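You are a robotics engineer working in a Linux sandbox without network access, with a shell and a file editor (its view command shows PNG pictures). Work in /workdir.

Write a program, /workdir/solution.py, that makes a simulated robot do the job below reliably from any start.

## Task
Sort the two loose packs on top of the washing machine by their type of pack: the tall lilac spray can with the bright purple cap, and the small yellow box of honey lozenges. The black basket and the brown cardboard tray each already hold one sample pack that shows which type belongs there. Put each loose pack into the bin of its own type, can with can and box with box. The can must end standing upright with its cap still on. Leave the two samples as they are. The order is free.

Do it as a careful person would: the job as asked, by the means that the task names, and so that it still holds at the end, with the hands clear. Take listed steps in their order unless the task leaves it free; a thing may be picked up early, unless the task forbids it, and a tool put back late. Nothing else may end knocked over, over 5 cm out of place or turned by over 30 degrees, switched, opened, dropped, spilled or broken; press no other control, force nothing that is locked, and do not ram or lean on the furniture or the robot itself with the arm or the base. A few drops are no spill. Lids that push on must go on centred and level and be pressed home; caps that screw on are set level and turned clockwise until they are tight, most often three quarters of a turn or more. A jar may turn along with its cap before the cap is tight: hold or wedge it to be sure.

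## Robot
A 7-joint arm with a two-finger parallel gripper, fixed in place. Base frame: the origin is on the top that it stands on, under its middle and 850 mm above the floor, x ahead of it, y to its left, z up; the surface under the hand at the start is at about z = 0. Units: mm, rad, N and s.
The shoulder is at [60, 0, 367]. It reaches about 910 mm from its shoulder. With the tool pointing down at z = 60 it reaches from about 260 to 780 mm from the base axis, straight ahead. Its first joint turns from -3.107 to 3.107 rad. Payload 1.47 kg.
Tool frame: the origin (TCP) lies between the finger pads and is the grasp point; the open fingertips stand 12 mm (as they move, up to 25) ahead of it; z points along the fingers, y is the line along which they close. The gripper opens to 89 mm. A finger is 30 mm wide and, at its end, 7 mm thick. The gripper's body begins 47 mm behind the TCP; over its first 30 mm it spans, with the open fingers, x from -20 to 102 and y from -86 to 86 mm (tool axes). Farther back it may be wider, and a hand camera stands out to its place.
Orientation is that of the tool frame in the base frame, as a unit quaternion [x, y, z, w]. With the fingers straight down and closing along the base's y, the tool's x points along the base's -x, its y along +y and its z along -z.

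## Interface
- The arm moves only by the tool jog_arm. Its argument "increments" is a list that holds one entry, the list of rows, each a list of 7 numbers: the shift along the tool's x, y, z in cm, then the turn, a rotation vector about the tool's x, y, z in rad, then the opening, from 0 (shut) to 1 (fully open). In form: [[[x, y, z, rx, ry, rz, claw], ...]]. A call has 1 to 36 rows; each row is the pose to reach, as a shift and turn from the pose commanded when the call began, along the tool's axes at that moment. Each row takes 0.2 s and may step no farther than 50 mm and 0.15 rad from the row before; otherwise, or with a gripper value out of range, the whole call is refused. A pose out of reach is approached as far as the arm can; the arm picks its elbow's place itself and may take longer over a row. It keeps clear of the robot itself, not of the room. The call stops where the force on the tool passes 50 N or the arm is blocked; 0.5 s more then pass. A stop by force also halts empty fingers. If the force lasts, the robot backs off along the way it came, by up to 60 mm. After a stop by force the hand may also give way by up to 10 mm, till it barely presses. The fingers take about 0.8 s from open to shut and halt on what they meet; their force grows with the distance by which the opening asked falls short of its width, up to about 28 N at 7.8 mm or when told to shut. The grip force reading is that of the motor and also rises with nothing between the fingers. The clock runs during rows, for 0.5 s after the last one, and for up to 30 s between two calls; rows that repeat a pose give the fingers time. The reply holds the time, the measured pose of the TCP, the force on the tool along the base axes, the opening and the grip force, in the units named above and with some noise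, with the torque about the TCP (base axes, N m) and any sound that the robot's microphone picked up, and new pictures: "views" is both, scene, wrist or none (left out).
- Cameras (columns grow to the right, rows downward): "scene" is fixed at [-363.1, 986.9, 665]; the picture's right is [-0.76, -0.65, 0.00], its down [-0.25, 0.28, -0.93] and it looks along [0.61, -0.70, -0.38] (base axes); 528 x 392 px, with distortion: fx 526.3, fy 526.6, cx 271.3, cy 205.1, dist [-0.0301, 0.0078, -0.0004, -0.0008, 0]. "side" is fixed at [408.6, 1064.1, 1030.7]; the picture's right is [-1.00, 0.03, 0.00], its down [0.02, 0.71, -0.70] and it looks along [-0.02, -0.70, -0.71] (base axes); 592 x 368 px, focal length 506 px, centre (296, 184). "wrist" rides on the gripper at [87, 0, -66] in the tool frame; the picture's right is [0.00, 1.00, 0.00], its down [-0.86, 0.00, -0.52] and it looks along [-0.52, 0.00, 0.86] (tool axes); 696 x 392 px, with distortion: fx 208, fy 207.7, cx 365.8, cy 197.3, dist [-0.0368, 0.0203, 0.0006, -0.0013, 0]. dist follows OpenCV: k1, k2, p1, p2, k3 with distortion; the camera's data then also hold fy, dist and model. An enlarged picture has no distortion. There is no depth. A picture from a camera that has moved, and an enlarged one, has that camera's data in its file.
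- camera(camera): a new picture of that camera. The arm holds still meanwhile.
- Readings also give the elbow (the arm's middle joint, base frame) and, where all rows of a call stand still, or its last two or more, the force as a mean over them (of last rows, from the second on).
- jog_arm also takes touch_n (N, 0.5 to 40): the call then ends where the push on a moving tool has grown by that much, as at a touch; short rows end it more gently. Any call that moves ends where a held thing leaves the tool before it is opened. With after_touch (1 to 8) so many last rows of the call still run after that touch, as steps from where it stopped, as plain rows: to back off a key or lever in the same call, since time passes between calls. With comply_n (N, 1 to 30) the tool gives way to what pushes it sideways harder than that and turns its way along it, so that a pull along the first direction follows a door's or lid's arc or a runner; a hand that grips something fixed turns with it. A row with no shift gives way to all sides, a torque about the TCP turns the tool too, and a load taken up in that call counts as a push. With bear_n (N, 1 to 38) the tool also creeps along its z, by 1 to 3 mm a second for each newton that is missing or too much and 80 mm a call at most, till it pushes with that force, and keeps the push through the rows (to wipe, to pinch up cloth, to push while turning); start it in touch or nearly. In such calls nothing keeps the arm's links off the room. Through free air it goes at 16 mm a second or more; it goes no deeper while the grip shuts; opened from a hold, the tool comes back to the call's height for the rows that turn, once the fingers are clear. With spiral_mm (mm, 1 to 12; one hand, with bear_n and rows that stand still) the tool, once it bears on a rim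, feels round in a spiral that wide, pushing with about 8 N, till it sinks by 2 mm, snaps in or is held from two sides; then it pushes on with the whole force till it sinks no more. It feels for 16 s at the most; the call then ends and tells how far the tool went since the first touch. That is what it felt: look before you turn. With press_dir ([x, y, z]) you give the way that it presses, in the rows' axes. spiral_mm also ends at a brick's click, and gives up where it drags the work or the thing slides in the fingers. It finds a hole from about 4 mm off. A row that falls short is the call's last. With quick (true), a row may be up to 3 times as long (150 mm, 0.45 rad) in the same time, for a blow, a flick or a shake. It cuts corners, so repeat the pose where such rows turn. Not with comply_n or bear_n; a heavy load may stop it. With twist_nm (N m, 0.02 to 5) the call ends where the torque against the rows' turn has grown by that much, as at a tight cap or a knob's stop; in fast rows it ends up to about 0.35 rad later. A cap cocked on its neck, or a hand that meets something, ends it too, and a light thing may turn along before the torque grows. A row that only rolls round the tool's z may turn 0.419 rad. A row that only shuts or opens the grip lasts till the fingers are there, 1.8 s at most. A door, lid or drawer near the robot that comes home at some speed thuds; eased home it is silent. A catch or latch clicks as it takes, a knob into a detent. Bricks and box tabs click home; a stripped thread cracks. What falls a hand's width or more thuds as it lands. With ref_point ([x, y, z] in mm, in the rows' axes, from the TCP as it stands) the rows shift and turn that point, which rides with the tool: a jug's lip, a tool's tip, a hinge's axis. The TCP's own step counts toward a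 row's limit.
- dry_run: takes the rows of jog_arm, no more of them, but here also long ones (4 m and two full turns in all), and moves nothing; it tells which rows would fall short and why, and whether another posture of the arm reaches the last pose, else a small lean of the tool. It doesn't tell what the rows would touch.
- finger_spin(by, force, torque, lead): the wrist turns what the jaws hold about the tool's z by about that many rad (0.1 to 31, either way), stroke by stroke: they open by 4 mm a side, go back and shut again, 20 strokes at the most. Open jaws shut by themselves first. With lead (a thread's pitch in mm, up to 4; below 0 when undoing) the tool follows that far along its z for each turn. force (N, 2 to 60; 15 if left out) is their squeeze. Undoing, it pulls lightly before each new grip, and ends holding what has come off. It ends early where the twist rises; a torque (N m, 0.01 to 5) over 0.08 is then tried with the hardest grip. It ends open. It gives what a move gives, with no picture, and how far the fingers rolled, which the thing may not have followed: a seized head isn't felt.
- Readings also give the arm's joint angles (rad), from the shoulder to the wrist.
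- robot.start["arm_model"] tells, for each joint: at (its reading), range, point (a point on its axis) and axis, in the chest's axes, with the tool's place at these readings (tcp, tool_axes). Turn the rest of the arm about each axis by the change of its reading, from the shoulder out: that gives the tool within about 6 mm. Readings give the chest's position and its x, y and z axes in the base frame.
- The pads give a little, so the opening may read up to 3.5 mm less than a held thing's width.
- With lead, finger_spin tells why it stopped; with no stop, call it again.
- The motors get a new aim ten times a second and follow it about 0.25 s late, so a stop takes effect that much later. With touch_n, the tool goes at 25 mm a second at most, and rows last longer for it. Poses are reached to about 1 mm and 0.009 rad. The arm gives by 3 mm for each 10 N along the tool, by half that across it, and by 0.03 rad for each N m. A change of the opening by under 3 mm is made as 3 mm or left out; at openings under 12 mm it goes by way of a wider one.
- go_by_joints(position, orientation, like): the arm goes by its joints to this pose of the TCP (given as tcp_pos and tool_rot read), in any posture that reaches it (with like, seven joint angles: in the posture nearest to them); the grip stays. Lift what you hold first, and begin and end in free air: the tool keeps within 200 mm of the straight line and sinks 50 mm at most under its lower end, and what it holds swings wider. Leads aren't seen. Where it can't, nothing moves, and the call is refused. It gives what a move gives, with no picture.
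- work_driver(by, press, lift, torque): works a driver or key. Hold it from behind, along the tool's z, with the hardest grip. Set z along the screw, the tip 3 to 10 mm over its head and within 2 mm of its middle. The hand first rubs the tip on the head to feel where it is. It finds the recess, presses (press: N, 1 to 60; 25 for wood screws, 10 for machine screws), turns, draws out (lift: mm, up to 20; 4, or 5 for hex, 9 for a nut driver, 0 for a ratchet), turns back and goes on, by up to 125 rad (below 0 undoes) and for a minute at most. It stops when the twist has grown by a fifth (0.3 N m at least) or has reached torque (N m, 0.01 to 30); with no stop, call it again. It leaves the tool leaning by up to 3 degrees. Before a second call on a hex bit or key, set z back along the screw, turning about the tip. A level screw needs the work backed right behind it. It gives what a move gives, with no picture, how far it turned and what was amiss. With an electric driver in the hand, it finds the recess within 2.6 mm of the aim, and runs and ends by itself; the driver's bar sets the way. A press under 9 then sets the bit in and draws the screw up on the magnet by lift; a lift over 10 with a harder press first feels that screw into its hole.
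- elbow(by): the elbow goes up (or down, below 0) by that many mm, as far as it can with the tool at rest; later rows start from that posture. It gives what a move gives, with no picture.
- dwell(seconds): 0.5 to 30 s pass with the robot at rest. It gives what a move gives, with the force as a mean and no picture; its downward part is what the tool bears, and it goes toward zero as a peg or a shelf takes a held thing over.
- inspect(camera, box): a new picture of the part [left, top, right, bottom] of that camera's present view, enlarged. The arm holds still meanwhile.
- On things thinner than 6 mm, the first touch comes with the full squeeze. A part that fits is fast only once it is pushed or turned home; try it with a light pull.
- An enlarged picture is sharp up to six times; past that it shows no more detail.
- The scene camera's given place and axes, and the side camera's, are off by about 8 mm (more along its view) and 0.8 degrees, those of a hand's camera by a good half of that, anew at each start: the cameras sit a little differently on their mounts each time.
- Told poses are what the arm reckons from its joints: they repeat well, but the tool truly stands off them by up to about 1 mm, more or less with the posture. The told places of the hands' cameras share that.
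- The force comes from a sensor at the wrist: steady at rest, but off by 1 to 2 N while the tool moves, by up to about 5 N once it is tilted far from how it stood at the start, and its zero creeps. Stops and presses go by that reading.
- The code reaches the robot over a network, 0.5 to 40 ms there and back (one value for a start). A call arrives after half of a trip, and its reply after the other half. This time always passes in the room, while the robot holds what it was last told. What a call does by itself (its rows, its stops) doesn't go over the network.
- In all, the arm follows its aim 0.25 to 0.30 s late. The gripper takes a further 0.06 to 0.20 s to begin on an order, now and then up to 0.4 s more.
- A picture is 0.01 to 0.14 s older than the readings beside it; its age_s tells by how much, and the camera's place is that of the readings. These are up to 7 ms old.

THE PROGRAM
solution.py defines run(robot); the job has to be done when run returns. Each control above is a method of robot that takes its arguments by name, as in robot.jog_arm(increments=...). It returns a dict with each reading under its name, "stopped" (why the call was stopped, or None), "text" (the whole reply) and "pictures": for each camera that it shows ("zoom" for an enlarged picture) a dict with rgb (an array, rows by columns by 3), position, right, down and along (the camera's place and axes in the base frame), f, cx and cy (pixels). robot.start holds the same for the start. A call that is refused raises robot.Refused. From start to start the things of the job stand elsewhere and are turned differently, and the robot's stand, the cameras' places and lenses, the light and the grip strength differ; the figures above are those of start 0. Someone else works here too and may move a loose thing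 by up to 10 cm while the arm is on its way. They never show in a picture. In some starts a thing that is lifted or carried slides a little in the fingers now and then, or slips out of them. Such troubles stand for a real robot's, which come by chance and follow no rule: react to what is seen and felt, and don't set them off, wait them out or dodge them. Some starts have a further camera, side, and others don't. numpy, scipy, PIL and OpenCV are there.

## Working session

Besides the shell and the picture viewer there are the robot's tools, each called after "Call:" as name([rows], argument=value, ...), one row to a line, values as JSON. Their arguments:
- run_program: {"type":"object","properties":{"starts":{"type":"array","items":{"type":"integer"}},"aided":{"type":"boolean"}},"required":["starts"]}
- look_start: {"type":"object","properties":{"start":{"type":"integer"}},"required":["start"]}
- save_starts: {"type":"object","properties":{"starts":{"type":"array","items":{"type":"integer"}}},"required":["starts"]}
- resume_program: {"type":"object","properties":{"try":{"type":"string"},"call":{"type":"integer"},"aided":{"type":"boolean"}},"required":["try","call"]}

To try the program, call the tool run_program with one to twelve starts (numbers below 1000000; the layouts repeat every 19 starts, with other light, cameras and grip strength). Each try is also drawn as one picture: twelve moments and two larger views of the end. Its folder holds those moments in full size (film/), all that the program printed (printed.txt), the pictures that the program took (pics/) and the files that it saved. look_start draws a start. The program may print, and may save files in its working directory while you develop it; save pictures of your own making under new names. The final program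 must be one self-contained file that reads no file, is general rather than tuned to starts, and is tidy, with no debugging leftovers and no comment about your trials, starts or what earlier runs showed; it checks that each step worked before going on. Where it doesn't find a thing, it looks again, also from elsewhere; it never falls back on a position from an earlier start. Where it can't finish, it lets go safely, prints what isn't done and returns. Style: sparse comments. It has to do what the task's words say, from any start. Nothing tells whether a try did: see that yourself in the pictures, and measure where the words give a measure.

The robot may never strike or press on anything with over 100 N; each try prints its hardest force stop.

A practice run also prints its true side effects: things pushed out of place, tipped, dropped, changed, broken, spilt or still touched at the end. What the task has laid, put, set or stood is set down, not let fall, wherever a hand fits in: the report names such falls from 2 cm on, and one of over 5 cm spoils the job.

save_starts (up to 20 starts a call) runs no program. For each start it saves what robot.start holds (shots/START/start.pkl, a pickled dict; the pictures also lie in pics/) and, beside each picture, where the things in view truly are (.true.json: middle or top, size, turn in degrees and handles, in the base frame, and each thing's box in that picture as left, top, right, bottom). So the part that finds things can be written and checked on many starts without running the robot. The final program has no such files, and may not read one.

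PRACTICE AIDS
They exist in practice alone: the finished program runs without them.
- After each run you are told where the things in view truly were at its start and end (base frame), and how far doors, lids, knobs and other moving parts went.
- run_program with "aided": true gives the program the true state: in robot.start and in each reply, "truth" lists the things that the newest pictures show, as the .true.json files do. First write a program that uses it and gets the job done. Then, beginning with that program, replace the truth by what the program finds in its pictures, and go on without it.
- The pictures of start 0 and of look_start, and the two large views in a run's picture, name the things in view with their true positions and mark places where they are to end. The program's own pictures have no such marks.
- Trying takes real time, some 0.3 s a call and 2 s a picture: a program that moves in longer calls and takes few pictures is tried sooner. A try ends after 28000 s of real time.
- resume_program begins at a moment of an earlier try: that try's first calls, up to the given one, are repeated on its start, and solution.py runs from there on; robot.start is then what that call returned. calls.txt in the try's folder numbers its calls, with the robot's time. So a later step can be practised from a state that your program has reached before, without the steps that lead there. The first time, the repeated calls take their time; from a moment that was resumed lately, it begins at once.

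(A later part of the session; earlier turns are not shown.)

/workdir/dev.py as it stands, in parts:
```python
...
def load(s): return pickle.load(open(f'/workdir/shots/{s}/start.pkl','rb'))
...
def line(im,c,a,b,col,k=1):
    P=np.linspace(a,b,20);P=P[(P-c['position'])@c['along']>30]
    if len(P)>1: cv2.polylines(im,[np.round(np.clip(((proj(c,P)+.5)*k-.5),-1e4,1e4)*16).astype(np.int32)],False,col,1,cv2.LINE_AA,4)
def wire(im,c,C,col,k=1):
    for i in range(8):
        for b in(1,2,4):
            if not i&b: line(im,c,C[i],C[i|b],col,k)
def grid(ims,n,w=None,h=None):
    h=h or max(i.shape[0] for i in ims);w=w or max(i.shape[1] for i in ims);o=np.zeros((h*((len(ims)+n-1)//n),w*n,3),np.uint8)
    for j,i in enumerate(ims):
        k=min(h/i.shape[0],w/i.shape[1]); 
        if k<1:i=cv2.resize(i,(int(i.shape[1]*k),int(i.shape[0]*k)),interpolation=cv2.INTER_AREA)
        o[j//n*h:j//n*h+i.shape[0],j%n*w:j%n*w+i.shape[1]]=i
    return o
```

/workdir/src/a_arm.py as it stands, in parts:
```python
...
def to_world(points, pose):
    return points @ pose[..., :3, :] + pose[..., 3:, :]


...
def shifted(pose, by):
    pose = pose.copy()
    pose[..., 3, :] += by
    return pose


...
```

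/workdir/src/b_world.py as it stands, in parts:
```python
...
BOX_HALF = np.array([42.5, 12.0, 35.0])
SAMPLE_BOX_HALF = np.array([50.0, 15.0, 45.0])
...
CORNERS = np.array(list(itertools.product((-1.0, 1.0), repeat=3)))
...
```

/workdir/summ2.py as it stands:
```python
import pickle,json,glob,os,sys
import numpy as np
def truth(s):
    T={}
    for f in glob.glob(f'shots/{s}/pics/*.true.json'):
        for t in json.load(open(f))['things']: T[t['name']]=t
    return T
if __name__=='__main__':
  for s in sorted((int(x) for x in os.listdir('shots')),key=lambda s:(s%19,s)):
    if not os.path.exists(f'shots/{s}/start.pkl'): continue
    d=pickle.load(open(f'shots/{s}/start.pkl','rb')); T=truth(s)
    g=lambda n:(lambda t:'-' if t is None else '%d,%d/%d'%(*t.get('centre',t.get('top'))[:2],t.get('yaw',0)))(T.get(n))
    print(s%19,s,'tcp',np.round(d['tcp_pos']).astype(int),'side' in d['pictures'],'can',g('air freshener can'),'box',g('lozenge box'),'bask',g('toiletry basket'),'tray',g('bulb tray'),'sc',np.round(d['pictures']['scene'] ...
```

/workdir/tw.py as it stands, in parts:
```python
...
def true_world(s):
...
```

```bash
cd /workdir && ls && cat src/a_arm.py
```

```text
an1.py
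an2.py
an3.py
build.sh
carve.pkl
carve.py
carve2.py
carve3.py
dev.py
exp1.py
exp2.py
gb.py
iktest.py
kin.py
lib.py
m1.png
m2.png
m3.png
m4.png
m5.png
mont.py
ov1.py
ov2.py
ov3.py
p1.txt
p2.txt
pics
ptest.py
runs
shots
solution.py
sph.py
src
start0
summ.py
summ2.py
tw.py
vox.pkl
"""Sort the loose spray can and lozenge box into the bins that hold their samples.

Lengths are in mm. A pose is a 4 x 3 array whose rows are its x, y, z axes and its origin.
"""
import itertools
from dataclasses import dataclass, field, replace

import cv2
import numpy as np
from scipy.ndimage import map_coordinates
from scipy.optimize import least_squares
from scipy.spatial.transform import Rotation

# ---------------------------------------------------------------- poses and kinematics

UP = np.array([0.0, 0.0, 1.0])
JOINT_OFFSETS = [(60, 367), (0, 0), (0, 293), (52.5, 0), (-77.5, 342.5), (0, 0), (-76, 97)]
FLANGE_TO_TCP = 149.8
JOINT_LOW = np.array([-3.054, -2.024, -3.054, -0.052, -3.054, -1.658, -3.054])
JOINT_HIGH = np.array([3.054, 2.059, 3.054, 3.159, 3.054, 3.106, 3.054])
FULL_OPENING = 88.8


def unit(v):
    return v / np.maximum(np.linalg.norm(v, axis=-1, keepdims=True), 1e-9)


def wrap(angle, period=2 * np.pi):
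    return (angle + period / 2) % period - period / 2


def heading(angle):
    return np.stack([np.cos(angle), np.sin(angle), np.zeros_like(angle)], -1)


def make_pose(x, z, origin):
    x, z, origin = np.broadcast_arrays(x, z, origin)
    return np.stack([x, np.cross(z, x), z, origin], -2).astype(float)


def level_pose(x, y, yaw, z=0.0):
    return make_pose(heading(np.asarray(yaw, float)), UP, np.stack(np.broadcast_arrays(x, y, z), -1))


def to_world(points, pose):
    return points @ pose[..., :3, :] + pose[..., 3:, :]


def to_local(points, pose):
    return (points - pose[..., 3:, :]) @ np.swapaxes(pose[..., :3, :], -1, -2)


def compose(inner, outer):
    pose = inner @ outer[..., :3, :]
    pose[..., 3, :] += outer[..., 3, :]
    return pose


def invert(pose):
    axes = np.swapaxes(pose[..., :3, :], -1, -2)
    return np.concatenate([axes, -pose[..., 3:, :] @ axes], -2)


def shifted(pose, by):
    pose = pose.copy()
    pose[..., 3, :] += by
    return pose


def turn_between(a, b):
    return Rotation.from_matrix(np.swapaxes(b[..., :3, :], -1, -2) @ a[..., :3, :]).as_rotvec()


def moved(pose, shift, turn):
    axes = pose[..., :3, :] @ np.swapaxes(Rotation.from_rotvec(turn).as_matrix(), -1, -2)
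    return np.concatenate([axes, (pose[..., 3, :] + shift)[..., None, :]], -2)


def link_poses(q):
    """Poses of the seven links for each row of joint angles; the last one is the tool's."""
    poses = np.empty((len(q), 7, 4, 3))
    cos, sin = np.cos(q), np.sin(q)
    x, y, z = np.eye(3)
    origin = np.zeros(3)
    for j, (dx, dz) in enumerate(JOINT_OFFSETS):
        origin = origin + dx * x + dz * z
        c, s = cos[:, j, None], sin[:, j, None]
        if j % 2:
            x, z = c * x - s * z, s * x + c * z
        else:
            x, y = c * x + s * y, c * y - s * x
        for row, value in enumerate((x, y, z, origin)):
            poses[:, j, row] = value
    poses[:, 6, :2] *= -1
    poses[:, 6, 3] += FLANGE_TO_TCP * z
    return poses


def jacobian(links):
    axes = links[:, range(7), [2, 1, 2, 1, 2, 1, 2]]
    levers = (links[:, 6:, 3] - links[:, :, 3]) / 300
    return np.concatenate([np.cross(axes, levers), axes], -1)


def joint_step(links, twist):
    """The smallest joint motion that gives this tool motion, which is how the arm follows rows."""
    jac = jacobian(links)
    gram = np.swapaxes(jac, 1, 2) @ jac + 1e-5 * np.eye(6)
    return (jac @ np.linalg.solve(gram, twist[..., None]))[..., 0]


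def pose_error(tool, target):
    turn = 0.5 * np.cross(tool[:, :3], target[:, :3]).sum(1)
    return np.concatenate([(target[:, 3] - tool[:, 3]) / 300, turn], -1)


def swivel_direction(links):
    """The joint motion that leaves the tool at rest, with a sign that is continuous along it."""
    jac = jacobian(links)
    return unit(np.stack([(-1) ** j * np.linalg.det(np.delete(jac, j, 1)) for j in range(7)], -1))


# ---------------------------------------------------------------- shapes for clearance


def chain(radius, *points, gap=None):
    balls = [(*points[0], radius)]
        count = int(np.ceil(np.linalg.norm(np.subtract(b, a)) / (gap or 1.1 * radius)))
        balls += [(*p, radius) for p in np.linspace(a, b, count + 1)[1:]]
    return balls


ARM_BALLS = [np.array(balls, float) for balls in (
    chain(50, (0, 0, 0)),
    chain(49, (0, 70, 0), (0, 70, 105), (0, 40, 135), (0, 0, 160)),
    chain(47, (0, 0, -90), (10, 0, -45), (52, 15, 0)),
    chain(46, (0, -65, 0), (-80, -62, 80), (-78, 0, 115), (-78, 0, 165)),
    chain(40, (0, -5, -135), (0, -45, -85), (0, -52, 0)),
    chain(46, (0, 8, 0), (-77, 0, -5), (-76, 0, 40)))]


def hand_balls(opening):
    tip = np.interp(opening, (24, 53, 89), (25, 22, 12))
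    knuckle = np.interp(opening, (0, 24, 53, 89), (53, 64, 76, 86))
    knuckle_z = np.interp(opening, (24, 53, 89), (-45, -53, -68))
    balls = [(0, 0, -165, 42), (0, -48, -165, 15), (-42, 0, -96, 27), (92, 0, -76, 22), (58, 0, -103, 13)]
    for side in (-1, 1):
        pad = side * (opening / 2 + 5)
        balls += [(0, 16 * side, -122, 39), (0, 27 * side, -88, 33), (0, 37 * side, -64, 21),
                  (0, 12 * side, -64, 21), (0, side * (knuckle - 8), knuckle_z, 10),
                  (0, side * (knuckle + opening / 2) / 2, (knuckle_z + tip - 38) / 2, 13),
                  (0, pad + 5 * side, tip - 38, 14), (0, pad, tip - 20, 13),
                  (-9, pad, tip - 6, 7.5), (9, pad, tip - 6, 7.5)]
    return np.array(balls, float)


def solid(pose, half, z_range, corner=0.0, taper=0.0, wall=0.0, margin=0.0):
    """An upright prism with rounded corners; hollow if it has a wall thickness."""
    return (*pose[3, :2], *pose[0, :2], half[0] - corner, half[1] - corner, corner,
            *z_range, taper, wall / 2, margin)


def solid_gaps(points, radii, solids):
    """Smallest gap between each set of balls and each solid."""
    x, y, z = np.ascontiguousarray(np.moveaxis(points, -1, 0), np.float32)
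    radii = np.asarray(radii, np.float32)
    gaps = np.empty((len(points), len(solids)), np.float32)
    for k, values in enumerate(solids):
        cx, cy, cos, sin, hx, hy, corner, low, high, taper, wall, margin = map(float, values)
        u = np.abs((x - cx) * cos + (y - cy) * sin) - hx
        v = np.abs((y - cy) * cos - (x - cx) * sin) - hy
        side = box_distance(u, v) - corner
        if taper:
            side += taper * np.maximum(high - z, 0)
        if wall:
            side = np.abs(side + wall) - wall
        gaps[:, k] = (box_distance(side, np.maximum(z - high, low - z)) - radii).min(1) - margin
    return gaps


def box_distance(u, v):
    a, b = np.maximum(u, 0), np.maximum(v, 0)
    return np.sqrt(a * a + b * b) + np.minimum(np.maximum(u, v), 0)


def ball_gaps(a, radii_a, b, radii_b):
    square = (a * a).sum(-1)[:, :, None] + (b * b).sum(-1)[:, None] - 2 * a @ np.swapaxes(b, 1, 2)
    return (np.sqrt(np.maximum(square, 0)) - radii_a[:, None] - radii_b).min((1, 2))


PLATE = solid(level_pose(0, 32, 0), (141, 170), (0, 100))
MAST = solid(level_pose(-105, 160, 0), (33, 33), (0, 2000), 33)
COLUMN = solid(level_pose(60, 0, 0), (52, 52), (0, 370), 52)

# ---------------------------------------------------------------- motion planning

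COMFORT = 25.0
SOFT_LOW = JOINT_LOW + [0.12, 0.12, 0.12, 0.6, 0.12, 0.12, 0.08]
SOFT_HIGH = JOINT_HIGH - [0.12, 0.12, 0.12, 0.08, 0.12, 0.12, 0.08]
MM_PER_RAD_TO_LIMIT = np.array([100, 100, 100, 130, 100, 100, 150])


@dataclass
class Space:
    """What the arm, with its present opening and load, has to keep clear of."""
    solids: list
    opening: float
    load: np.ndarray = None
    load_solids: list = None
    arm_solids: list = field(default_factory=list)

    def __post_init__(self):
        self.balls = ARM_BALLS + [hand_balls(self.opening)]

    def hand_gaps(self, tool):
        hand = self.balls[6]
        return solid_gaps(to_world(hand[:, :3], tool), hand[:, 3], self.solids + [PLATE, COLUMN])

    def gaps(self, q, links, grip):
        points = [to_world(balls[:, :3], links[:, j]) for j, balls in enumerate(self.balls)]

        def part(a, b):
            return np.concatenate(points[a:b], 1), np.concatenate([x[:, 3] for x in self.balls[a:b]])

        gaps = [solid_gaps(*part(1, 6), self.solids + self.arm_solids) - 8,
                solid_gaps(*part(6, 7), self.solids),
                solid_gaps(*part(1, 7), [MAST]) - 12,
                solid_gaps(*part(3, 7), [PLATE, COLUMN]) - 8,
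                ball_gaps(*part(0, 2), *part(4, 7)) - 10,
                ball_gaps(*part(2, 4), *part(6, 7)) - 10,
                ball_gaps(*part(4, 5), points[6][:, 2:], self.balls[6][2:, 3]) - 5,
                np.minimum(q - SOFT_LOW, SOFT_HIGH - q) * MM_PER_RAD_TO_LIMIT]
        if self.load is not None:
            load = to_world(self.load[:, :3], compose(grip, links[:, 6])), self.load[:, 3]
            gaps += [solid_gaps(*load, self.load_solids + [PLATE, COLUMN, MAST]),
                     ball_gaps(*part(0, 5), *load) - 10]
        return np.column_stack(gaps)


@dataclass
class Routes:
    """A batch of candidate motions that all go through the same kinds of leg."""
    path: np.ndarray
    cost: np.ndarray
    risk: np.ndarray
    grip: np.ndarray
    goal: np.ndarray
    kinds: tuple = ()

    @classmethod
    def at(cls, q, grip=None):
        grip = level_pose(0, 0, 0) if grip is None else grip
        return cls(np.array(q, float)[None, None], np.zeros(1), np.zeros(1), grip[None], grip[None])

    def __len__(self):
        return len(self.path)

    def __getitem__(self, i):
        return Routes(self.path[i], self.cost[i], self.risk[i], self.grip[i], self.goal[i], self.kinds)

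    @property
    def tool(self):
        return link_poses(self.path[:, -1])[:, 6]

    def best(self):
        return self[np.argsort(self.cost + self.risk)[:1]]

    def resample(self, count, rng):
        if not len(self):
            return self
        excess = self.risk - self.risk.min()
        weight = np.exp(-excess / max(np.percentile(excess, 40), 150))
        return self[rng.choice(len(self), count, p=weight / weight.sum())]

    def advance(self, space, kind, steps, step):
        """Simulate one leg, keep the routes that stay clear, and charge them for tight places."""
        q = self.path[:, -1].copy()
        links = link_poses(q)
        floor = np.minimum(space.gaps(q, links, self.grip) - 1.5, 0)
        cost, risk, worst = self.cost.copy(), self.risk.copy(), np.zeros(len(q))
        alive = np.ones(len(q), bool)
        for k in range(1, int(steps.max()) + 1):
            i = np.flatnonzero(alive & (steps >= k))
            if not len(i):
                break
            motion, target = step(i, k, links[i])
            near = link_poses(q[i] + motion)
            fix = joint_step(near, pose_error(near[:, 6], target))
            q[i] += motion + fix
            new = link_poses(q[i])
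            travel = np.linalg.norm(new[:, :, 3] - links[i, :, 3], axis=-1).max(1)
            travel += 40 * np.abs(motion).max(1)
            links[i] = new
            gaps = space.gaps(q[i], new, self.grip[i])
            tight = (np.maximum(1 - gaps / COMFORT, 0) ** 2).sum(1)
            cost[i] += travel
            risk[i] += 4 * tight * travel
            worst[i] = np.maximum(worst[i], tight)
            alive[i] = (gaps > floor[i]).all(1) & (np.abs(motion).max(1) < 0.3) & (np.abs(fix).max(1) < 0.05)
        path = np.concatenate([self.path, q[:, None]], 1)
        return Routes(path, cost + 60 * (steps > 0), risk + 300 * worst, self.grip, self.goal,
                      self.kinds + (kind,))[alive]

    def straight(self, space, targets, kind="move", stride=25.0):
        if not len(self):
            return self
        start = self.tool
        targets = np.broadcast_to(targets, start.shape)
        shift, turn = targets[:, 3] - start[:, 3], turn_between(start, targets)
        length = np.maximum(np.linalg.norm(shift, axis=1), 250 * np.linalg.norm(turn, axis=1))
        steps = np.where(length > 0.5, np.ceil(length / stride), 0)

        def step(i, k, links):
            share = (k / steps[i])[:, None]
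            target = moved(start[i], shift[i] * share, turn[i] * share)
            return joint_step(links, pose_error(links[:, 6], target)), target

        return self.advance(space, kind, steps, step)

    def swivel(self, space, rng, chance):
        if not len(self):
            return self
        amount = rng.uniform(0.25, 1.6, len(self)) * rng.choice([-1, 1], len(self))
        amount *= rng.random(len(self)) < chance
        steps, tool = np.ceil(np.abs(amount) / 0.12), self.tool

        def step(i, k, links):
            return swivel_direction(links) * (amount[i] / steps[i])[:, None], tool[i]

        return replace(self, cost=self.cost + 200 * (steps > 0)).advance(space, "swivel", steps, step)

    def detour(self, space, rng, chance, span):
        """Go part of the way to the goal by a random pose; a load keeps its tilt."""
        if not len(self):
            return self
        n, start = len(self), self.tool
        share = rng.uniform(*span, (n, 1))
        size = rng.choice([0.3, 0.6, 1.0], (n, 1))
        shift = (self.goal[:, 3] - start[:, 3]) * share + rng.normal(0, 110, (n, 3)) * size * [1, 1, 0]
        shift[:, 2] += (rng.uniform(0, 220, (n, 1)) * size)[:, 0] * (rng.random(n) < 0.65)
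        via = moved(start, shift, turn_between(start, self.goal) * share)
        turn = UP * rng.normal(0, 1.3, (n, 1)) * size
        if space.load is None:
            turn += rng.normal(0, 0.35, (n, 3)) * size
        via = moved(via, 0, turn)
        return self.straight(space, np.where(rng.random((n, 1, 1)) < chance, via, start))

    def reach(self, space, rng, count):
        """Take each route to its goal through free air."""
        routes = self.detour(space, rng, 0.65, (-0.05, 0.5)).resample(count, rng)
        routes = routes.swivel(space, rng, 0.2).detour(space, rng, 0.55, (0.3, 1.05)).resample(count, rng)
        return routes.straight(space, routes.goal).resample(count, rng).swivel(space, rng, 0.3)
```

```bash
cd /workdir && cat src/b_world.py && cat dev.py tw.py ptest.py build.sh
```

```text
# ---------------------------------------------------------------- the things and the room

CAN_RADIUS, CAN_HEIGHT, CAP_HEIGHT, SAMPLE_CAN_HEIGHT = 27.0, 245.0, 50.0, 201.0
BOX_HALF = np.array([42.5, 12.0, 35.0])
SAMPLE_BOX_HALF = np.array([50.0, 15.0, 45.0])
BIN_FLOOR = 3.0
TAP_SPACING, TAP_HEIGHT = 140.0, 170.0


@dataclass
class Bin:
    half: tuple
    height: float
    corner: float
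    taper: float
    wall: float


BINS = {"tray": Bin((150.0, 80.0), 35.0, 12.0, 0.0, 4.0),
        "basket": Bin((122.5, 72.5), 118.0, 24.0, 0.1, 7.0)}
HALF_SIZES = {"can": np.array([CAN_RADIUS, CAN_RADIUS, CAN_HEIGHT / 2]),
              "sample can": np.array([CAN_RADIUS, CAN_RADIUS, SAMPLE_CAN_HEIGHT / 2]),
              "box": BOX_HALF, "sample box": SAMPLE_BOX_HALF}
CORNERS = np.array(list(itertools.product((-1.0, 1.0), repeat=3)))


def ring(radius, z, count=24):
    return heading(np.arange(count) * 2 * np.pi / count) * radius + z * UP


def load_balls(pack):
    if pack == "can":
        z = CAN_HEIGHT / 2
        rim = [(*p, 5) for p in ring(CAN_RADIUS - 3, 4 - z, 8)]
        return np.array(chain(CAN_RADIUS + 1, (0, 0, 27 - z), (0, 0, z - 20)) + rim)
    core = [(x, 0, z, 13) for x in (-30, -10, 10, 30) for z in (-23, 0, 23)]
    return np.array(core + [(*p, 5) for p in CORNERS * (BOX_HALF - 3)])


def stances(name):
    """The ways in which a pack can rest, as poses of its middle over the origin; upright first."""
    x, y, z = np.eye(3)
    axes = [(x, z), (-z, x)] if name.endswith("can") else [(x, z), (x, y), (-z, x)]
    poses = [make_pose(a, b, np.zeros(3)) for a, b in axes]
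    return [shifted(pose, UP * (np.abs(pose[:3, 2]) @ HALF_SIZES[name])) for pose in poses]


def is_upright(pose):
    return pose[2, 2] > 0.97


def thing_solid(name, pose, margin, hollow=True):
    if name in BINS:
        b = BINS[name]
        if hollow:
            return solid(pose, b.half, (0, b.height), b.corner, b.taper, b.wall, margin)
        return solid(pose, b.half, (0, b.height), b.corner, b.taper, margin=margin)
    half = HALF_SIZES[name]
    if name.endswith("can") and is_upright(pose):
        return solid(pose, half, (0, pose[3, 2] + half[2]), CAN_RADIUS, margin=margin)
    along = pose[np.argmax(np.hypot(pose[:3, 0], pose[:3, 1]) * half)]
    frame = level_pose(*pose[3, :2], np.arctan2(along[1], along[0]))
    extent = np.abs(to_local(to_world(CORNERS * half, pose), frame)).max(0)
    return solid(frame, extent, (0, extent[2]), margin=margin)


def room_solids(taps, margin):
    """Furniture about the taps' frame: x runs along the wall towards the dryer, y into the wall."""
    blocks = [((-2000, 2000), (55, 900), (0, 2000)),        # wall
              ((-135, 135), (-28, 60), (0, 262)),           # taps and hoses
              ((-2000, 2000), (-190, 900), (502, 2000)),    # shelf and what stands on it
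              ((-2000, -270), (-110, 60), (0, 2000)),       # shelf bracket and sink tap
              ((-2000, -315), (-620, 60), (0, 70)),         # sink
              ((330, 2000), (-620, 60), (0, 85))]           # things on the dryer
    solids = []
    for x, y, z in blocks:
        middle = compose(level_pose(np.mean(x), np.mean(y), 0), taps)
        solids.append(solid(middle, (np.ptp(x) / 2, np.ptp(y) / 2), z, margin=margin))
    return solids


def table_solid(margin):
    return solid(level_pose(0, 0, 0), (3000, 3000), (-1000, 0), margin=margin)


def obstacles(world, margin, skip=(), hollow=True):
    things = [thing_solid(name, pose, margin, hollow) for name, pose in world.items()
              if name != "taps" and name not in skip]
    return things + room_solids(world["taps"], max(margin, 10))


# ---------------------------------------------------------------- grasps and placements

STANDOFF = 95.0
RELEASE_PLAY = {"can": 26.0, "box": 14.0}
APPROACH_PLAY = 38.0


def pitched(along, pitch, origin):
    """Tool pose that points along a level direction and down by the pitch, with the camera ahead."""
    c, s = np.cos(pitch)[..., None], np.sin(pitch)[..., None]
    return make_pose(s * along + c * UP, c * along - s * UP, origin)


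def grasp_options(pack, pose):
    """Tool poses that hold the pack, the cost of each, and the width between the pads."""
    middle = pose[3]
    if pack == "can" and is_upright(pose):
        yaw, pitch = (x.ravel() for x in np.meshgrid(np.radians(range(0, 360, 6)), np.radians([5, 14, 22, 30])))
        tool = pitched(heading(yaw), pitch, middle + 45 * UP)
        return shifted(tool, -5 * tool[:, 2]), 300 * np.abs(pitch - 0.3), 2 * CAN_RADIUS
    if pack == "can":
        pitch, place = (x.ravel() for x in np.meshgrid(np.radians([62, 68, 75, 82]), [0, 20, 40]))
        tool = pitched(unit(pose[2] * [1, 1, 0]), pitch + 2 * (np.pi / 2 - pitch), middle + place[:, None] * pose[2])
        tool[:, :2] *= np.sign(tool[:, 0] @ pose[2])[:, None, None]
        return shifted(tool, -4 * tool[:, 2]), np.zeros(len(tool)), 2 * CAN_RADIUS
    tall = np.argmax(np.abs(pose[:3, 2]))
    across, along = sorted({0, 1, 2} - {tall}, key=lambda axis: BOX_HALF[axis])
    side, tilt = (x.ravel() for x in np.meshgrid([-1, 1], np.radians(range(-40, 50, 8))))
    top = middle[2] + BOX_HALF[tall]
    tip = hand_balls(2 * BOX_HALF[across])[-1, 2] + 6
    lowest = tip * np.cos(tilt) + 15 * np.abs(np.sin(tilt)) + 5
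    height = np.maximum(top - 18 + 8 * np.cos(tilt), lowest)
    tool = pitched(side[:, None] * unit(pose[along] * [1, 1, 0]), np.pi / 2 - tilt,
                   middle * [1, 1, 0] + height[:, None] * UP)
    return tool, 250 * np.abs(tilt), 2 * BOX_HALF[across]


def rest_options(world, pack, bin_name, rng, count):
    """Random resting poses of the pack inside its bin, with their gap to everything else."""
    b = BINS[bin_name]
    spots = rng.uniform(-1, 1, (count, 2)) * (np.array(b.half) - 25)
    frames = compose(level_pose(*spots.T, rng.uniform(-np.pi, np.pi, count), BIN_FLOOR), world[bin_name])
    options = stances(pack)[:1]
    if pack == "box":
        options = stances(pack)
        options += [compose(pose, shifted(make_pose(np.eye(3)[0], -UP, np.zeros(3)), 2 * pose[3])) for pose in options]
    rests = compose(np.array(options)[rng.integers(len(options), size=count)], frames)
    balls = load_balls(pack)
    gaps = solid_gaps(to_world(balls[:, :3], rests), balls[:, 3],
                      obstacles(world, 0, [pack]) + [PLATE]).min(1)
    return rests[gaps > 5], gaps[gaps > 5]


def plan_place(routes, world, pack, bin_name, width, rng, count, lift=True):
    """Lift, carry over the bin, lower, let go and draw back."""
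    balls = load_balls(pack)
    near = obstacles(world, 2, [pack])
    around = obstacles(world, 10, [pack])
    close = Space(near + [table_solid(1)], width, balls, near)
    release = Space(close.solids, width + RELEASE_PLAY[pack])
    carry = Space(around + [table_solid(10)], width, balls, around + [table_solid(10)])
    rests, room = rest_options(world, pack, bin_name, rng, 8 * count)
    if not len(routes) or not len(rests):
        return routes[:0]
    height = BINS[bin_name].height + 22

    routes = routes.resample(12 * count, rng)
    choice = rng.integers(len(rests), size=len(routes))
    tool = compose(invert(routes.grip), rests[choice])
    usable = np.flatnonzero((tool[:, 2, 2] < 0.02) & within_reach(tool))
    gap = release.hand_gaps(tool[usable]).min(1)
    usable, gap = usable[gap > 0], gap[gap > 0]
    if not len(usable):
        return routes[:0]
    wanted = 40 if pack == "can" else 22
    squeeze = np.maximum(1 - room[choice[usable]] / wanted, 0) ** 2 + np.maximum(1 - gap / COMFORT, 0) ** 2
    routes = replace(routes[usable], goal=shifted(tool[usable], (height - BIN_FLOOR) * UP))
    routes = replace(routes, risk=routes.risk + 1200 * squeeze).resample(count, rng)

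    if lift:
        tool = routes.tool
        held = compose(routes.grip, tool)
        bottom = (to_world(balls[:, :3], held)[..., 2] - balls[:, 3]).min(1)
        rise = np.maximum(rng.choice([height, height, height, 95, 145], len(routes)), height) - bottom
        routes = routes.straight(close, shifted(tool, np.maximum(rise, 0)[:, None] * UP), "lift", 15)
    routes = routes.resample(count, rng).reach(carry, rng, count)
    routes = routes.straight(close, shifted(routes.goal, (BIN_FLOOR - height) * UP), "lower", 10)
    if not len(routes):
        return routes
    routes = routes.resample(count // 2, rng)
    tool = routes.tool
    back = -tool[:, 2]
    if pack == "box":
        back = unit(back + UP * rng.choice([0, 1, 9], (len(routes), 1)))
    return routes.straight(release, shifted(tool, back * (85 if pack == "can" else 105)), "withdraw", 10)


def within_reach(tool):
    wrist = tool[:, 3] - 247 * tool[:, 2]
    from_shoulder = wrist - [60, 0, 367]
    return (np.linalg.norm(from_shoulder, axis=1) < 690) & (np.hypot(*from_shoulder[:, :2].T) > 110)


def plan_pick(q, opening, world, pack, rng, count):
    """Go to a standoff in front of the pack and on to a grasp."""
    grasps, cost, width = grasp_options(pack, world[pack])
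    spread = min(width + APPROACH_PLAY, FULL_OPENING)
    travel = Space(obstacles(world, 12, hollow=False) + [table_solid(12)], opening)
    close = Space(obstacles(world, 3, [pack]) + [table_solid(1)], spread,
                  arm_solids=[thing_solid(pack, world[pack], 5)])
    standoffs = shifted(grasps, -STANDOFF * grasps[:, 2])
    usable = np.flatnonzero((close.hand_gaps(grasps).min(1) > 0) & within_reach(grasps)
                            & (travel.hand_gaps(standoffs).min(1) > 0))
    if not len(usable):
        return Routes.at(q)[:0], width
    choice = rng.choice(usable, count)
    routes = replace(Routes.at(q)[np.zeros(count, int)], goal=standoffs[choice], cost=cost[choice],
                     grip=compose(world[pack], invert(grasps[choice])))
    routes = routes.reach(travel, rng, count)
    return routes.straight(close, compose(invert(routes.grip), world[pack]), "approach", 12), width
import pickle,json,glob,os,itertools,numpy as np,cv2
from scipy.spatial.transform import Rotation as Rot
from scipy.optimize import least_squares
from kin import *
np.set_printoptions(suppress=True,precision=3,linewidth=170)
def load(s): return pickle.load(open(f'/workdir/shots/{s}/start.pkl','rb'))
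def things(s,cam): return json.load(open(f'/workdir/shots/{s}/pics/000_{cam}.true.json'))['things']
def starts(): return sorted(int(x) for x in os.listdir('/workdir/shots') if os.path.exists(f'/workdir/shots/{x}/start.pkl'))
def proj(c,P):
    v=(np.asarray(P,float)-c['position'])@np.array([c['right'],c['down'],c['along']]).T
    z=np.maximum(v[...,2],1); x,y=v[...,0]/z,v[...,1]/z; k1,k2,p1,p2,k3=c.get('dist',np.zeros(5)); r=x*x+y*y; g=1+k1*r+k2*r*r+k3*r**3
    return np.stack([c['cx']+c['f']*(x*g+2*p1*x*y+p2*(r+2*x*x)),c['cy']+c.get('fy',c['f'])*(y*g+p1*(r+2*y*y)+2*p2*x*y)],-1)
def corners(t):
    a=np.radians(t['yaw']);R=Rot.from_euler('z',a).as_matrix()
    return np.array(list(itertools.product([-.5,.5],repeat=3)))*t['size']@R.T+t['centre']
def shifted(c,x):
    c=dict(c);R=Rot.from_rotvec(x[3:6]).as_matrix();c['position']=c['position']+x[:3]
    for k in('right','down','along'):c[k]=R@c[k]
    return c
def calib(s,cam,verbose=False):
    c=load(s)['pictures'][cam];T=[t for t in things(s,cam) if 'box' in t and len(t.get('size',[]))==3 and 'cap' not in t['name']]
    def res(x):
        d=shifted(c,x);o=[]
        for t in T:
            u=proj(d,corners(t));o+=list(np.r_[u.min(0),u.max(0)]-t['box'])
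        return np.r_[np.array(o)/.5,x[:3]/8,x[3:]/.014]
    r=least_squares(res,np.zeros(6),loss='soft_l1',x_scale=[1,1,1,.001,.001,.001])
    if verbose: print(s,cam,len(T),r.x[:3],np.degrees(r.x[3:]),np.abs(r.fun[:-6]).max()/2 if T else 0,np.mean(r.fun[:-6])/2 if T else 0)
    return shifted(c,r.x)
def ray(c,uv):
    K=np.array([[c['f'],0,c['cx']],[0,c.get('fy',c['f']),c['cy']],[0,0,1]])
    x=cv2.undistortPoints(np.array(uv,float).reshape(-1,1,2),K,np.array(c.get('dist',np.zeros(5)))).reshape(-1,2)
    return x[:,:1]*c['right']+x[:,1:]*c['down']+c['along']
def onz(c,uv,z):
    d=ray(c,uv);return c['position']+d*((z-c['position'][2])/d[:,2])[:,None]
def line(im,c,a,b,col,k=1):
    P=np.linspace(a,b,20);P=P[(P-c['position'])@c['along']>30]
    if len(P)>1: cv2.polylines(im,[np.round(np.clip(((proj(c,P)+.5)*k-.5),-1e4,1e4)*16).astype(np.int32)],False,col,1,cv2.LINE_AA,4)
def wire(im,c,C,col,k=1):
    for i in range(8):
        for b in(1,2,4):
            if not i&b: line(im,c,C[i],C[i|b],col,k)
def grid(ims,n,w=None,h=None):
    h=h or max(i.shape[0] for i in ims);w=w or max(i.shape[1] for i in ims);o=np.zeros((h*((len(ims)+n-1)//n),w*n,3),np.uint8)
    for j,i in enumerate(ims):
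        k=min(h/i.shape[0],w/i.shape[1]); 
        if k<1:i=cv2.resize(i,(int(i.shape[1]*k),int(i.shape[0]*k)),interpolation=cv2.INTER_AREA)
        o[j//n*h:j//n*h+i.shape[0],j%n*w:j%n*w+i.shape[1]]=i
    return o
from lib import *
import dev,os
from summ2 import truth
def true_world(s):
    T={}
    for k in range(s%19,200,19):
        if os.path.exists(f'/workdir/shots/{k}/start.pkl'): T.update(truth(k))
    T.update(truth(s))
    P=lambda t,z=None:level_pose(*t.get('centre',t.get('top'))[:2],np.radians(t['yaw']),t.get('centre',[0,0,0])[2] if z is None else z)
    w={'can':P(T['air freshener can'],122.5),'box':P(T['lozenge box']),'basket':P(T['toiletry basket'],0),'tray':P(T['bulb tray'],0)}
    w['sample can']=P(T['disinfectant can'],103.5) if 'disinfectant can' in T else compose(level_pose(-100,0,0,103.5),w['tray'])
    w['sample box']=compose(level_pose(50,25,0,48),w['basket'])
    n=w['basket'][1]
    if 'washer cold valve' in T: v=np.array(T['washer cold valve']['centre'])*[1,1,0]-70*w['basket'][0]
    else:
        u=w['basket'][0];v=n*454+u*(w['basket'][3]@u-160);print('guess taps',s)
    w['taps']=shifted(level_pose(0,0,np.radians(T['toiletry basket']['yaw'])),v)
    return w
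from tw import *
import time,sys
np.set_printoptions(suppress=True,precision=2,linewidth=170)
for s in map(int,sys.argv[2:]):
    w=true_world(s);q=dev.load(s)['joint angles'];rng=np.random.default_rng(0);N=int(sys.argv[1])
    for pack,b in(('box','basket'),('can','tray')):
        t=time.time();r,wd=plan_pick(q,88.8,w,pack,rng,N);n1=len(r);t1=time.time()-t
        r=plan_place(r,w,pack,b,wd,rng,N)
        if not len(r): print(s,pack,'FAIL',n1);continue
        x=r.best();L=link_poses(x.path[0])[:,6];rest=compose(x.grip[0],L[-2]);loc=compose(rest,invert(w[b]))
        print(s,pack,n1,len(r),'t %.1f %.1f cost %.0f risk %.0f'%(t1,time.time()-t,x.cost[0],x.risk[0]),''.join(k[0] if np.abs(a-c).max()>1e-3 else '.' for k,a,c in zip(x.kinds,x.path[0],x.path[0,1:])),'rest',loc[3].round(),'yaw %.0f'%np.degrees(np.arctan2(loc[0,1],loc[0,0])),'pitch %.0f'%np.degrees(np.arctan2(-L[-2,2,2],L[-2,0,2])))
        w[pack]=rest;q=x.path[0,-1]
cd /workdir; cat src/[a-z]_*.py > lib.py
```

```bash
cd /workdir && cat > v7.py <<'E'
import pickle,dev,cv2,numpy as np
L=pickle.load(open('runs/007_start1/log.pkl','rb'))
for i,c in enumerate(L): print(i,c['rgb'].shape,np.round(c['position']),np.round(c['along'],2),round(c['f']))
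cv2.imwrite('m1.png',dev.grid([L[i]['rgb'][...,::-1] for i in (1,3,5,7)],2,700,520))
cv2.imwrite('m2.png',dev.grid([L[i]['rgb'][...,::-1] for i in (9,10,11,12)],2,700,520))
E
python v7.py
```

```text
0 (392, 696, 3) [345. -89. 366.] [ 0.52  0.   -0.85] 208
1 (390, 696, 3) [345. -89. 366.] [ 0.52 -0.   -0.85] 361
2 (392, 696, 3) [315. -98. 266.] [ 0.51 -0.   -0.86] 208
3 (390, 696, 3) [315. -98. 266.] [ 0.51 -0.   -0.86] 361
4 (392, 696, 3) [320. -98. 292.] [ 0.22  0.   -0.98] 208
5 (390, 696, 3) [320. -98. 292.] [ 0.22  0.   -0.98] 361
6 (392, 696, 3) [334. -49. 386.] [ 0.52 -0.   -0.85] 208
7 (390, 696, 3) [334. -49. 386.] [ 0.52 -0.   -0.85] 361
8 (392, 696, 3) [576. -78. 355.] [ 0.51  0.   -0.86] 208
9 (390, 696, 3) [576. -78. 355.] [ 0.51  0.   -0.86] 361
10 (393, 528, 3) [ 594. 1131.  543.] [-0.17 -0.94 -0.3 ] 2135
11 (393, 528, 3) [ 594. 1131.  543.] [-0.17 -0.94 -0.3 ] 1373
12 (368, 592, 3) [909.  -1. 884.] [-0.46  0.01 -0.89] 882
13 (368, 592, 3) [909.  -1. 884.] [-0.46  0.01 -0.89] 843
```

View /workdir/m1.png

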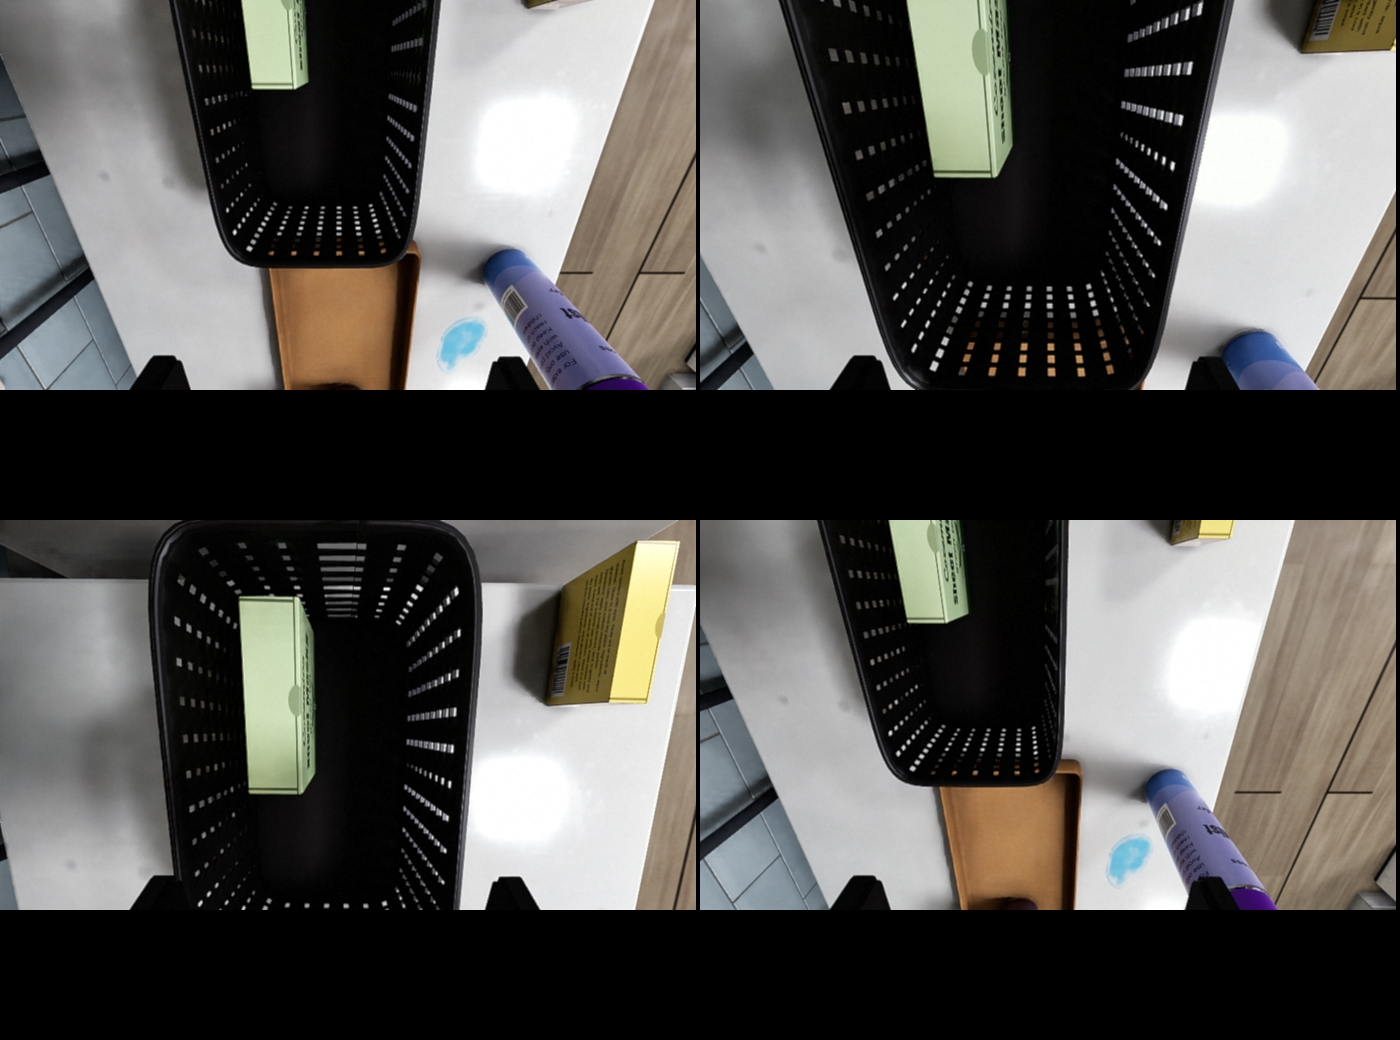

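View /workdir/m2.png

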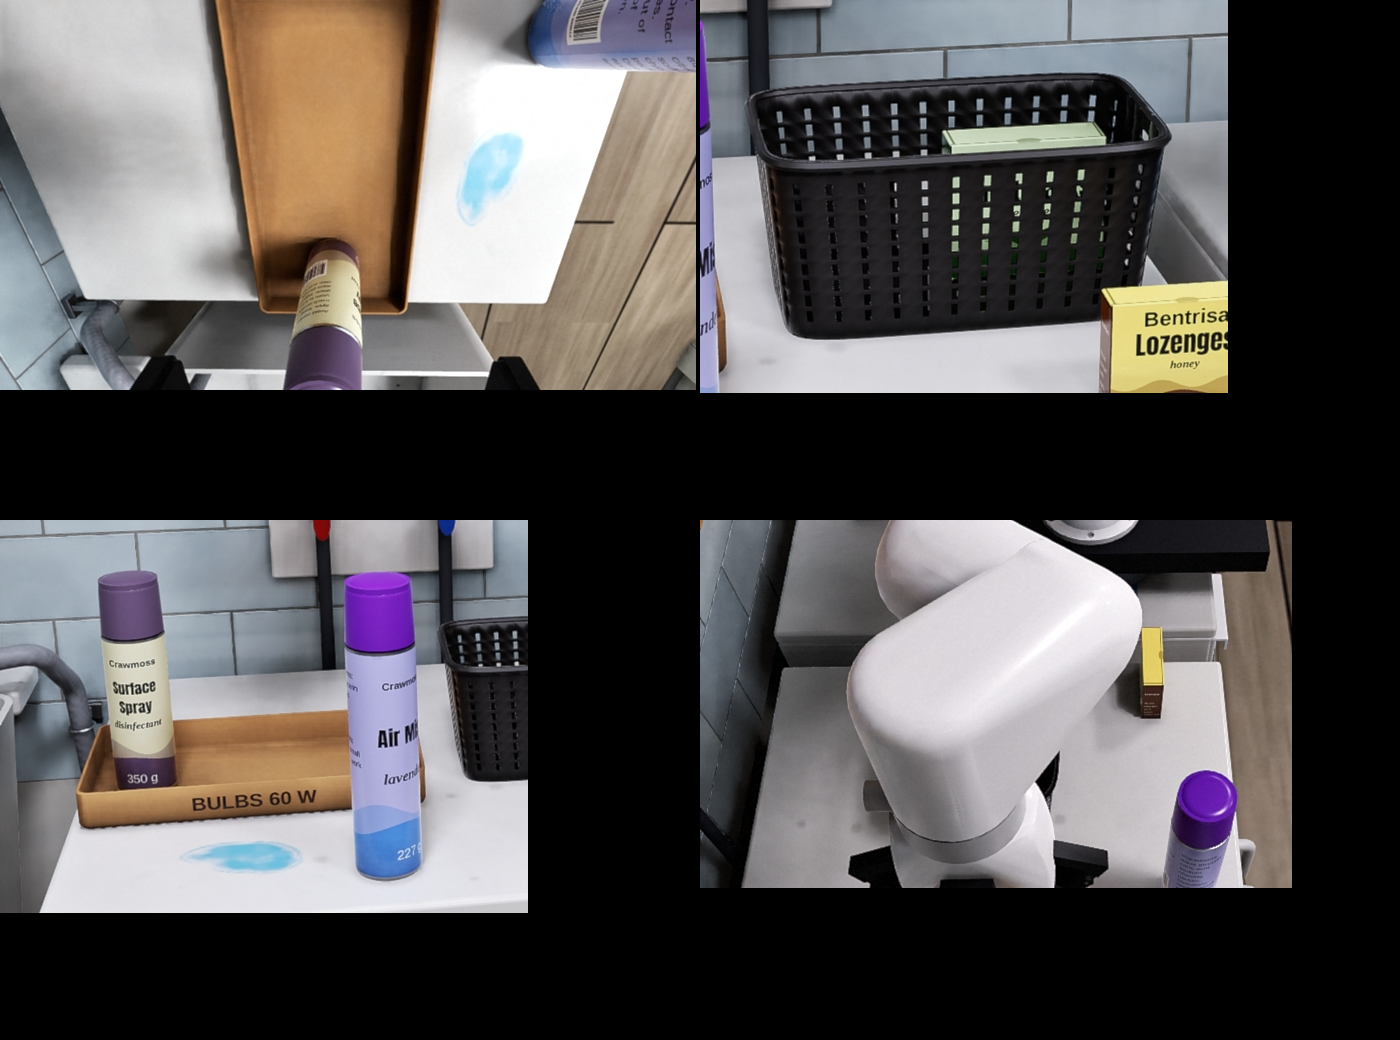

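```bash
cd /workdir && cat > v8.py <<'E'
import pickle,dev,cv2,numpy as np,itertools
from tw import *
from summ2 import truth
T=truth(1)
for k in('toiletry basket','bulb tray','face mask box'):print(T[k])
L=pickle.load(open('runs/007_start1/log.pkl','rb'))
w=true_world(1)
def rr(hx,hy,r,z,n=6):
    P=[]
    for k,(sx,sy) in enumerate(((1,1),(-1,1),(-1,-1),(1,-1))):
        for a in np.linspace(k*np.pi/2,(k+1)*np.pi/2,n):P.append((sx*(hx-r)+r*np.cos(a),sy*(hy-r)+r*np.sin(a),z))
    return np.array(P+P[:1])
out=[]
for i,x in((5,np.zeros(6)),(10,np.r_[-3.0,10.4,5.6,np.radians([0.839,0.381,0.866])])):
    c=dev.shifted(L[i],x);k=2;im=cv2.resize((255*(c['rgb'][...,::-1]/255)**0.55).astype(np.uint8),None,fx=k,fy=k,interpolation=cv2.INTER_CUBIC)
    for P,col in((rr(122.5,72.5,27,118),(0,0,255)),(rr(110,60,20,0),(0,255,0))):
        P=to_world(P,w['basket'])
        for a,b in zip(P,P[1:]):dev.line(im,c,a,b,col,k)
    dev.wire(im,c,to_world(CORNERS*SAMPLE_BOX_HALF,w['sample box']),(255,0,0),k)
    dev.wire(im,c,to_world(CORNERS*BOX_HALF,w['box']),(255,0,0),k)
    out.append(im)
cv2.imwrite('m1.png',np.vstack([out[0][:,200:1392],cv2.copyMakeBorder(out[1][100:],0,0,0,1192-1056,0)]))
E
python v8.py
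```

```text
{'name': 'toiletry basket', 'centre': [360.0, -111.0, 59.0], 'size': [245.0, 145.0, 118.0], 'yaw': 180.0, 'tilt': 0, 'foot_top_z': [0.0, 118.0], 'box': [226, 204, 331, 270]}
{'name': 'bulb tray', 'centre': [660.0, -91.0, 18.0], 'size': [300.0, 160.0, 35.0], 'yaw': 180.0, 'tilt': 0, 'foot_top_z': [0.0, 35.0], 'box': [88, 243, 222, 288]}
{'name': 'face mask box', 'centre': [310.0, -136.0, 49.0], 'size': [100.0, 30.0, 90.0], 'yaw': 180.0, 'tilt': 0, 'foot_top_z': [4.0, 94.0], 'box': [275, 217, 315, 256]}
```

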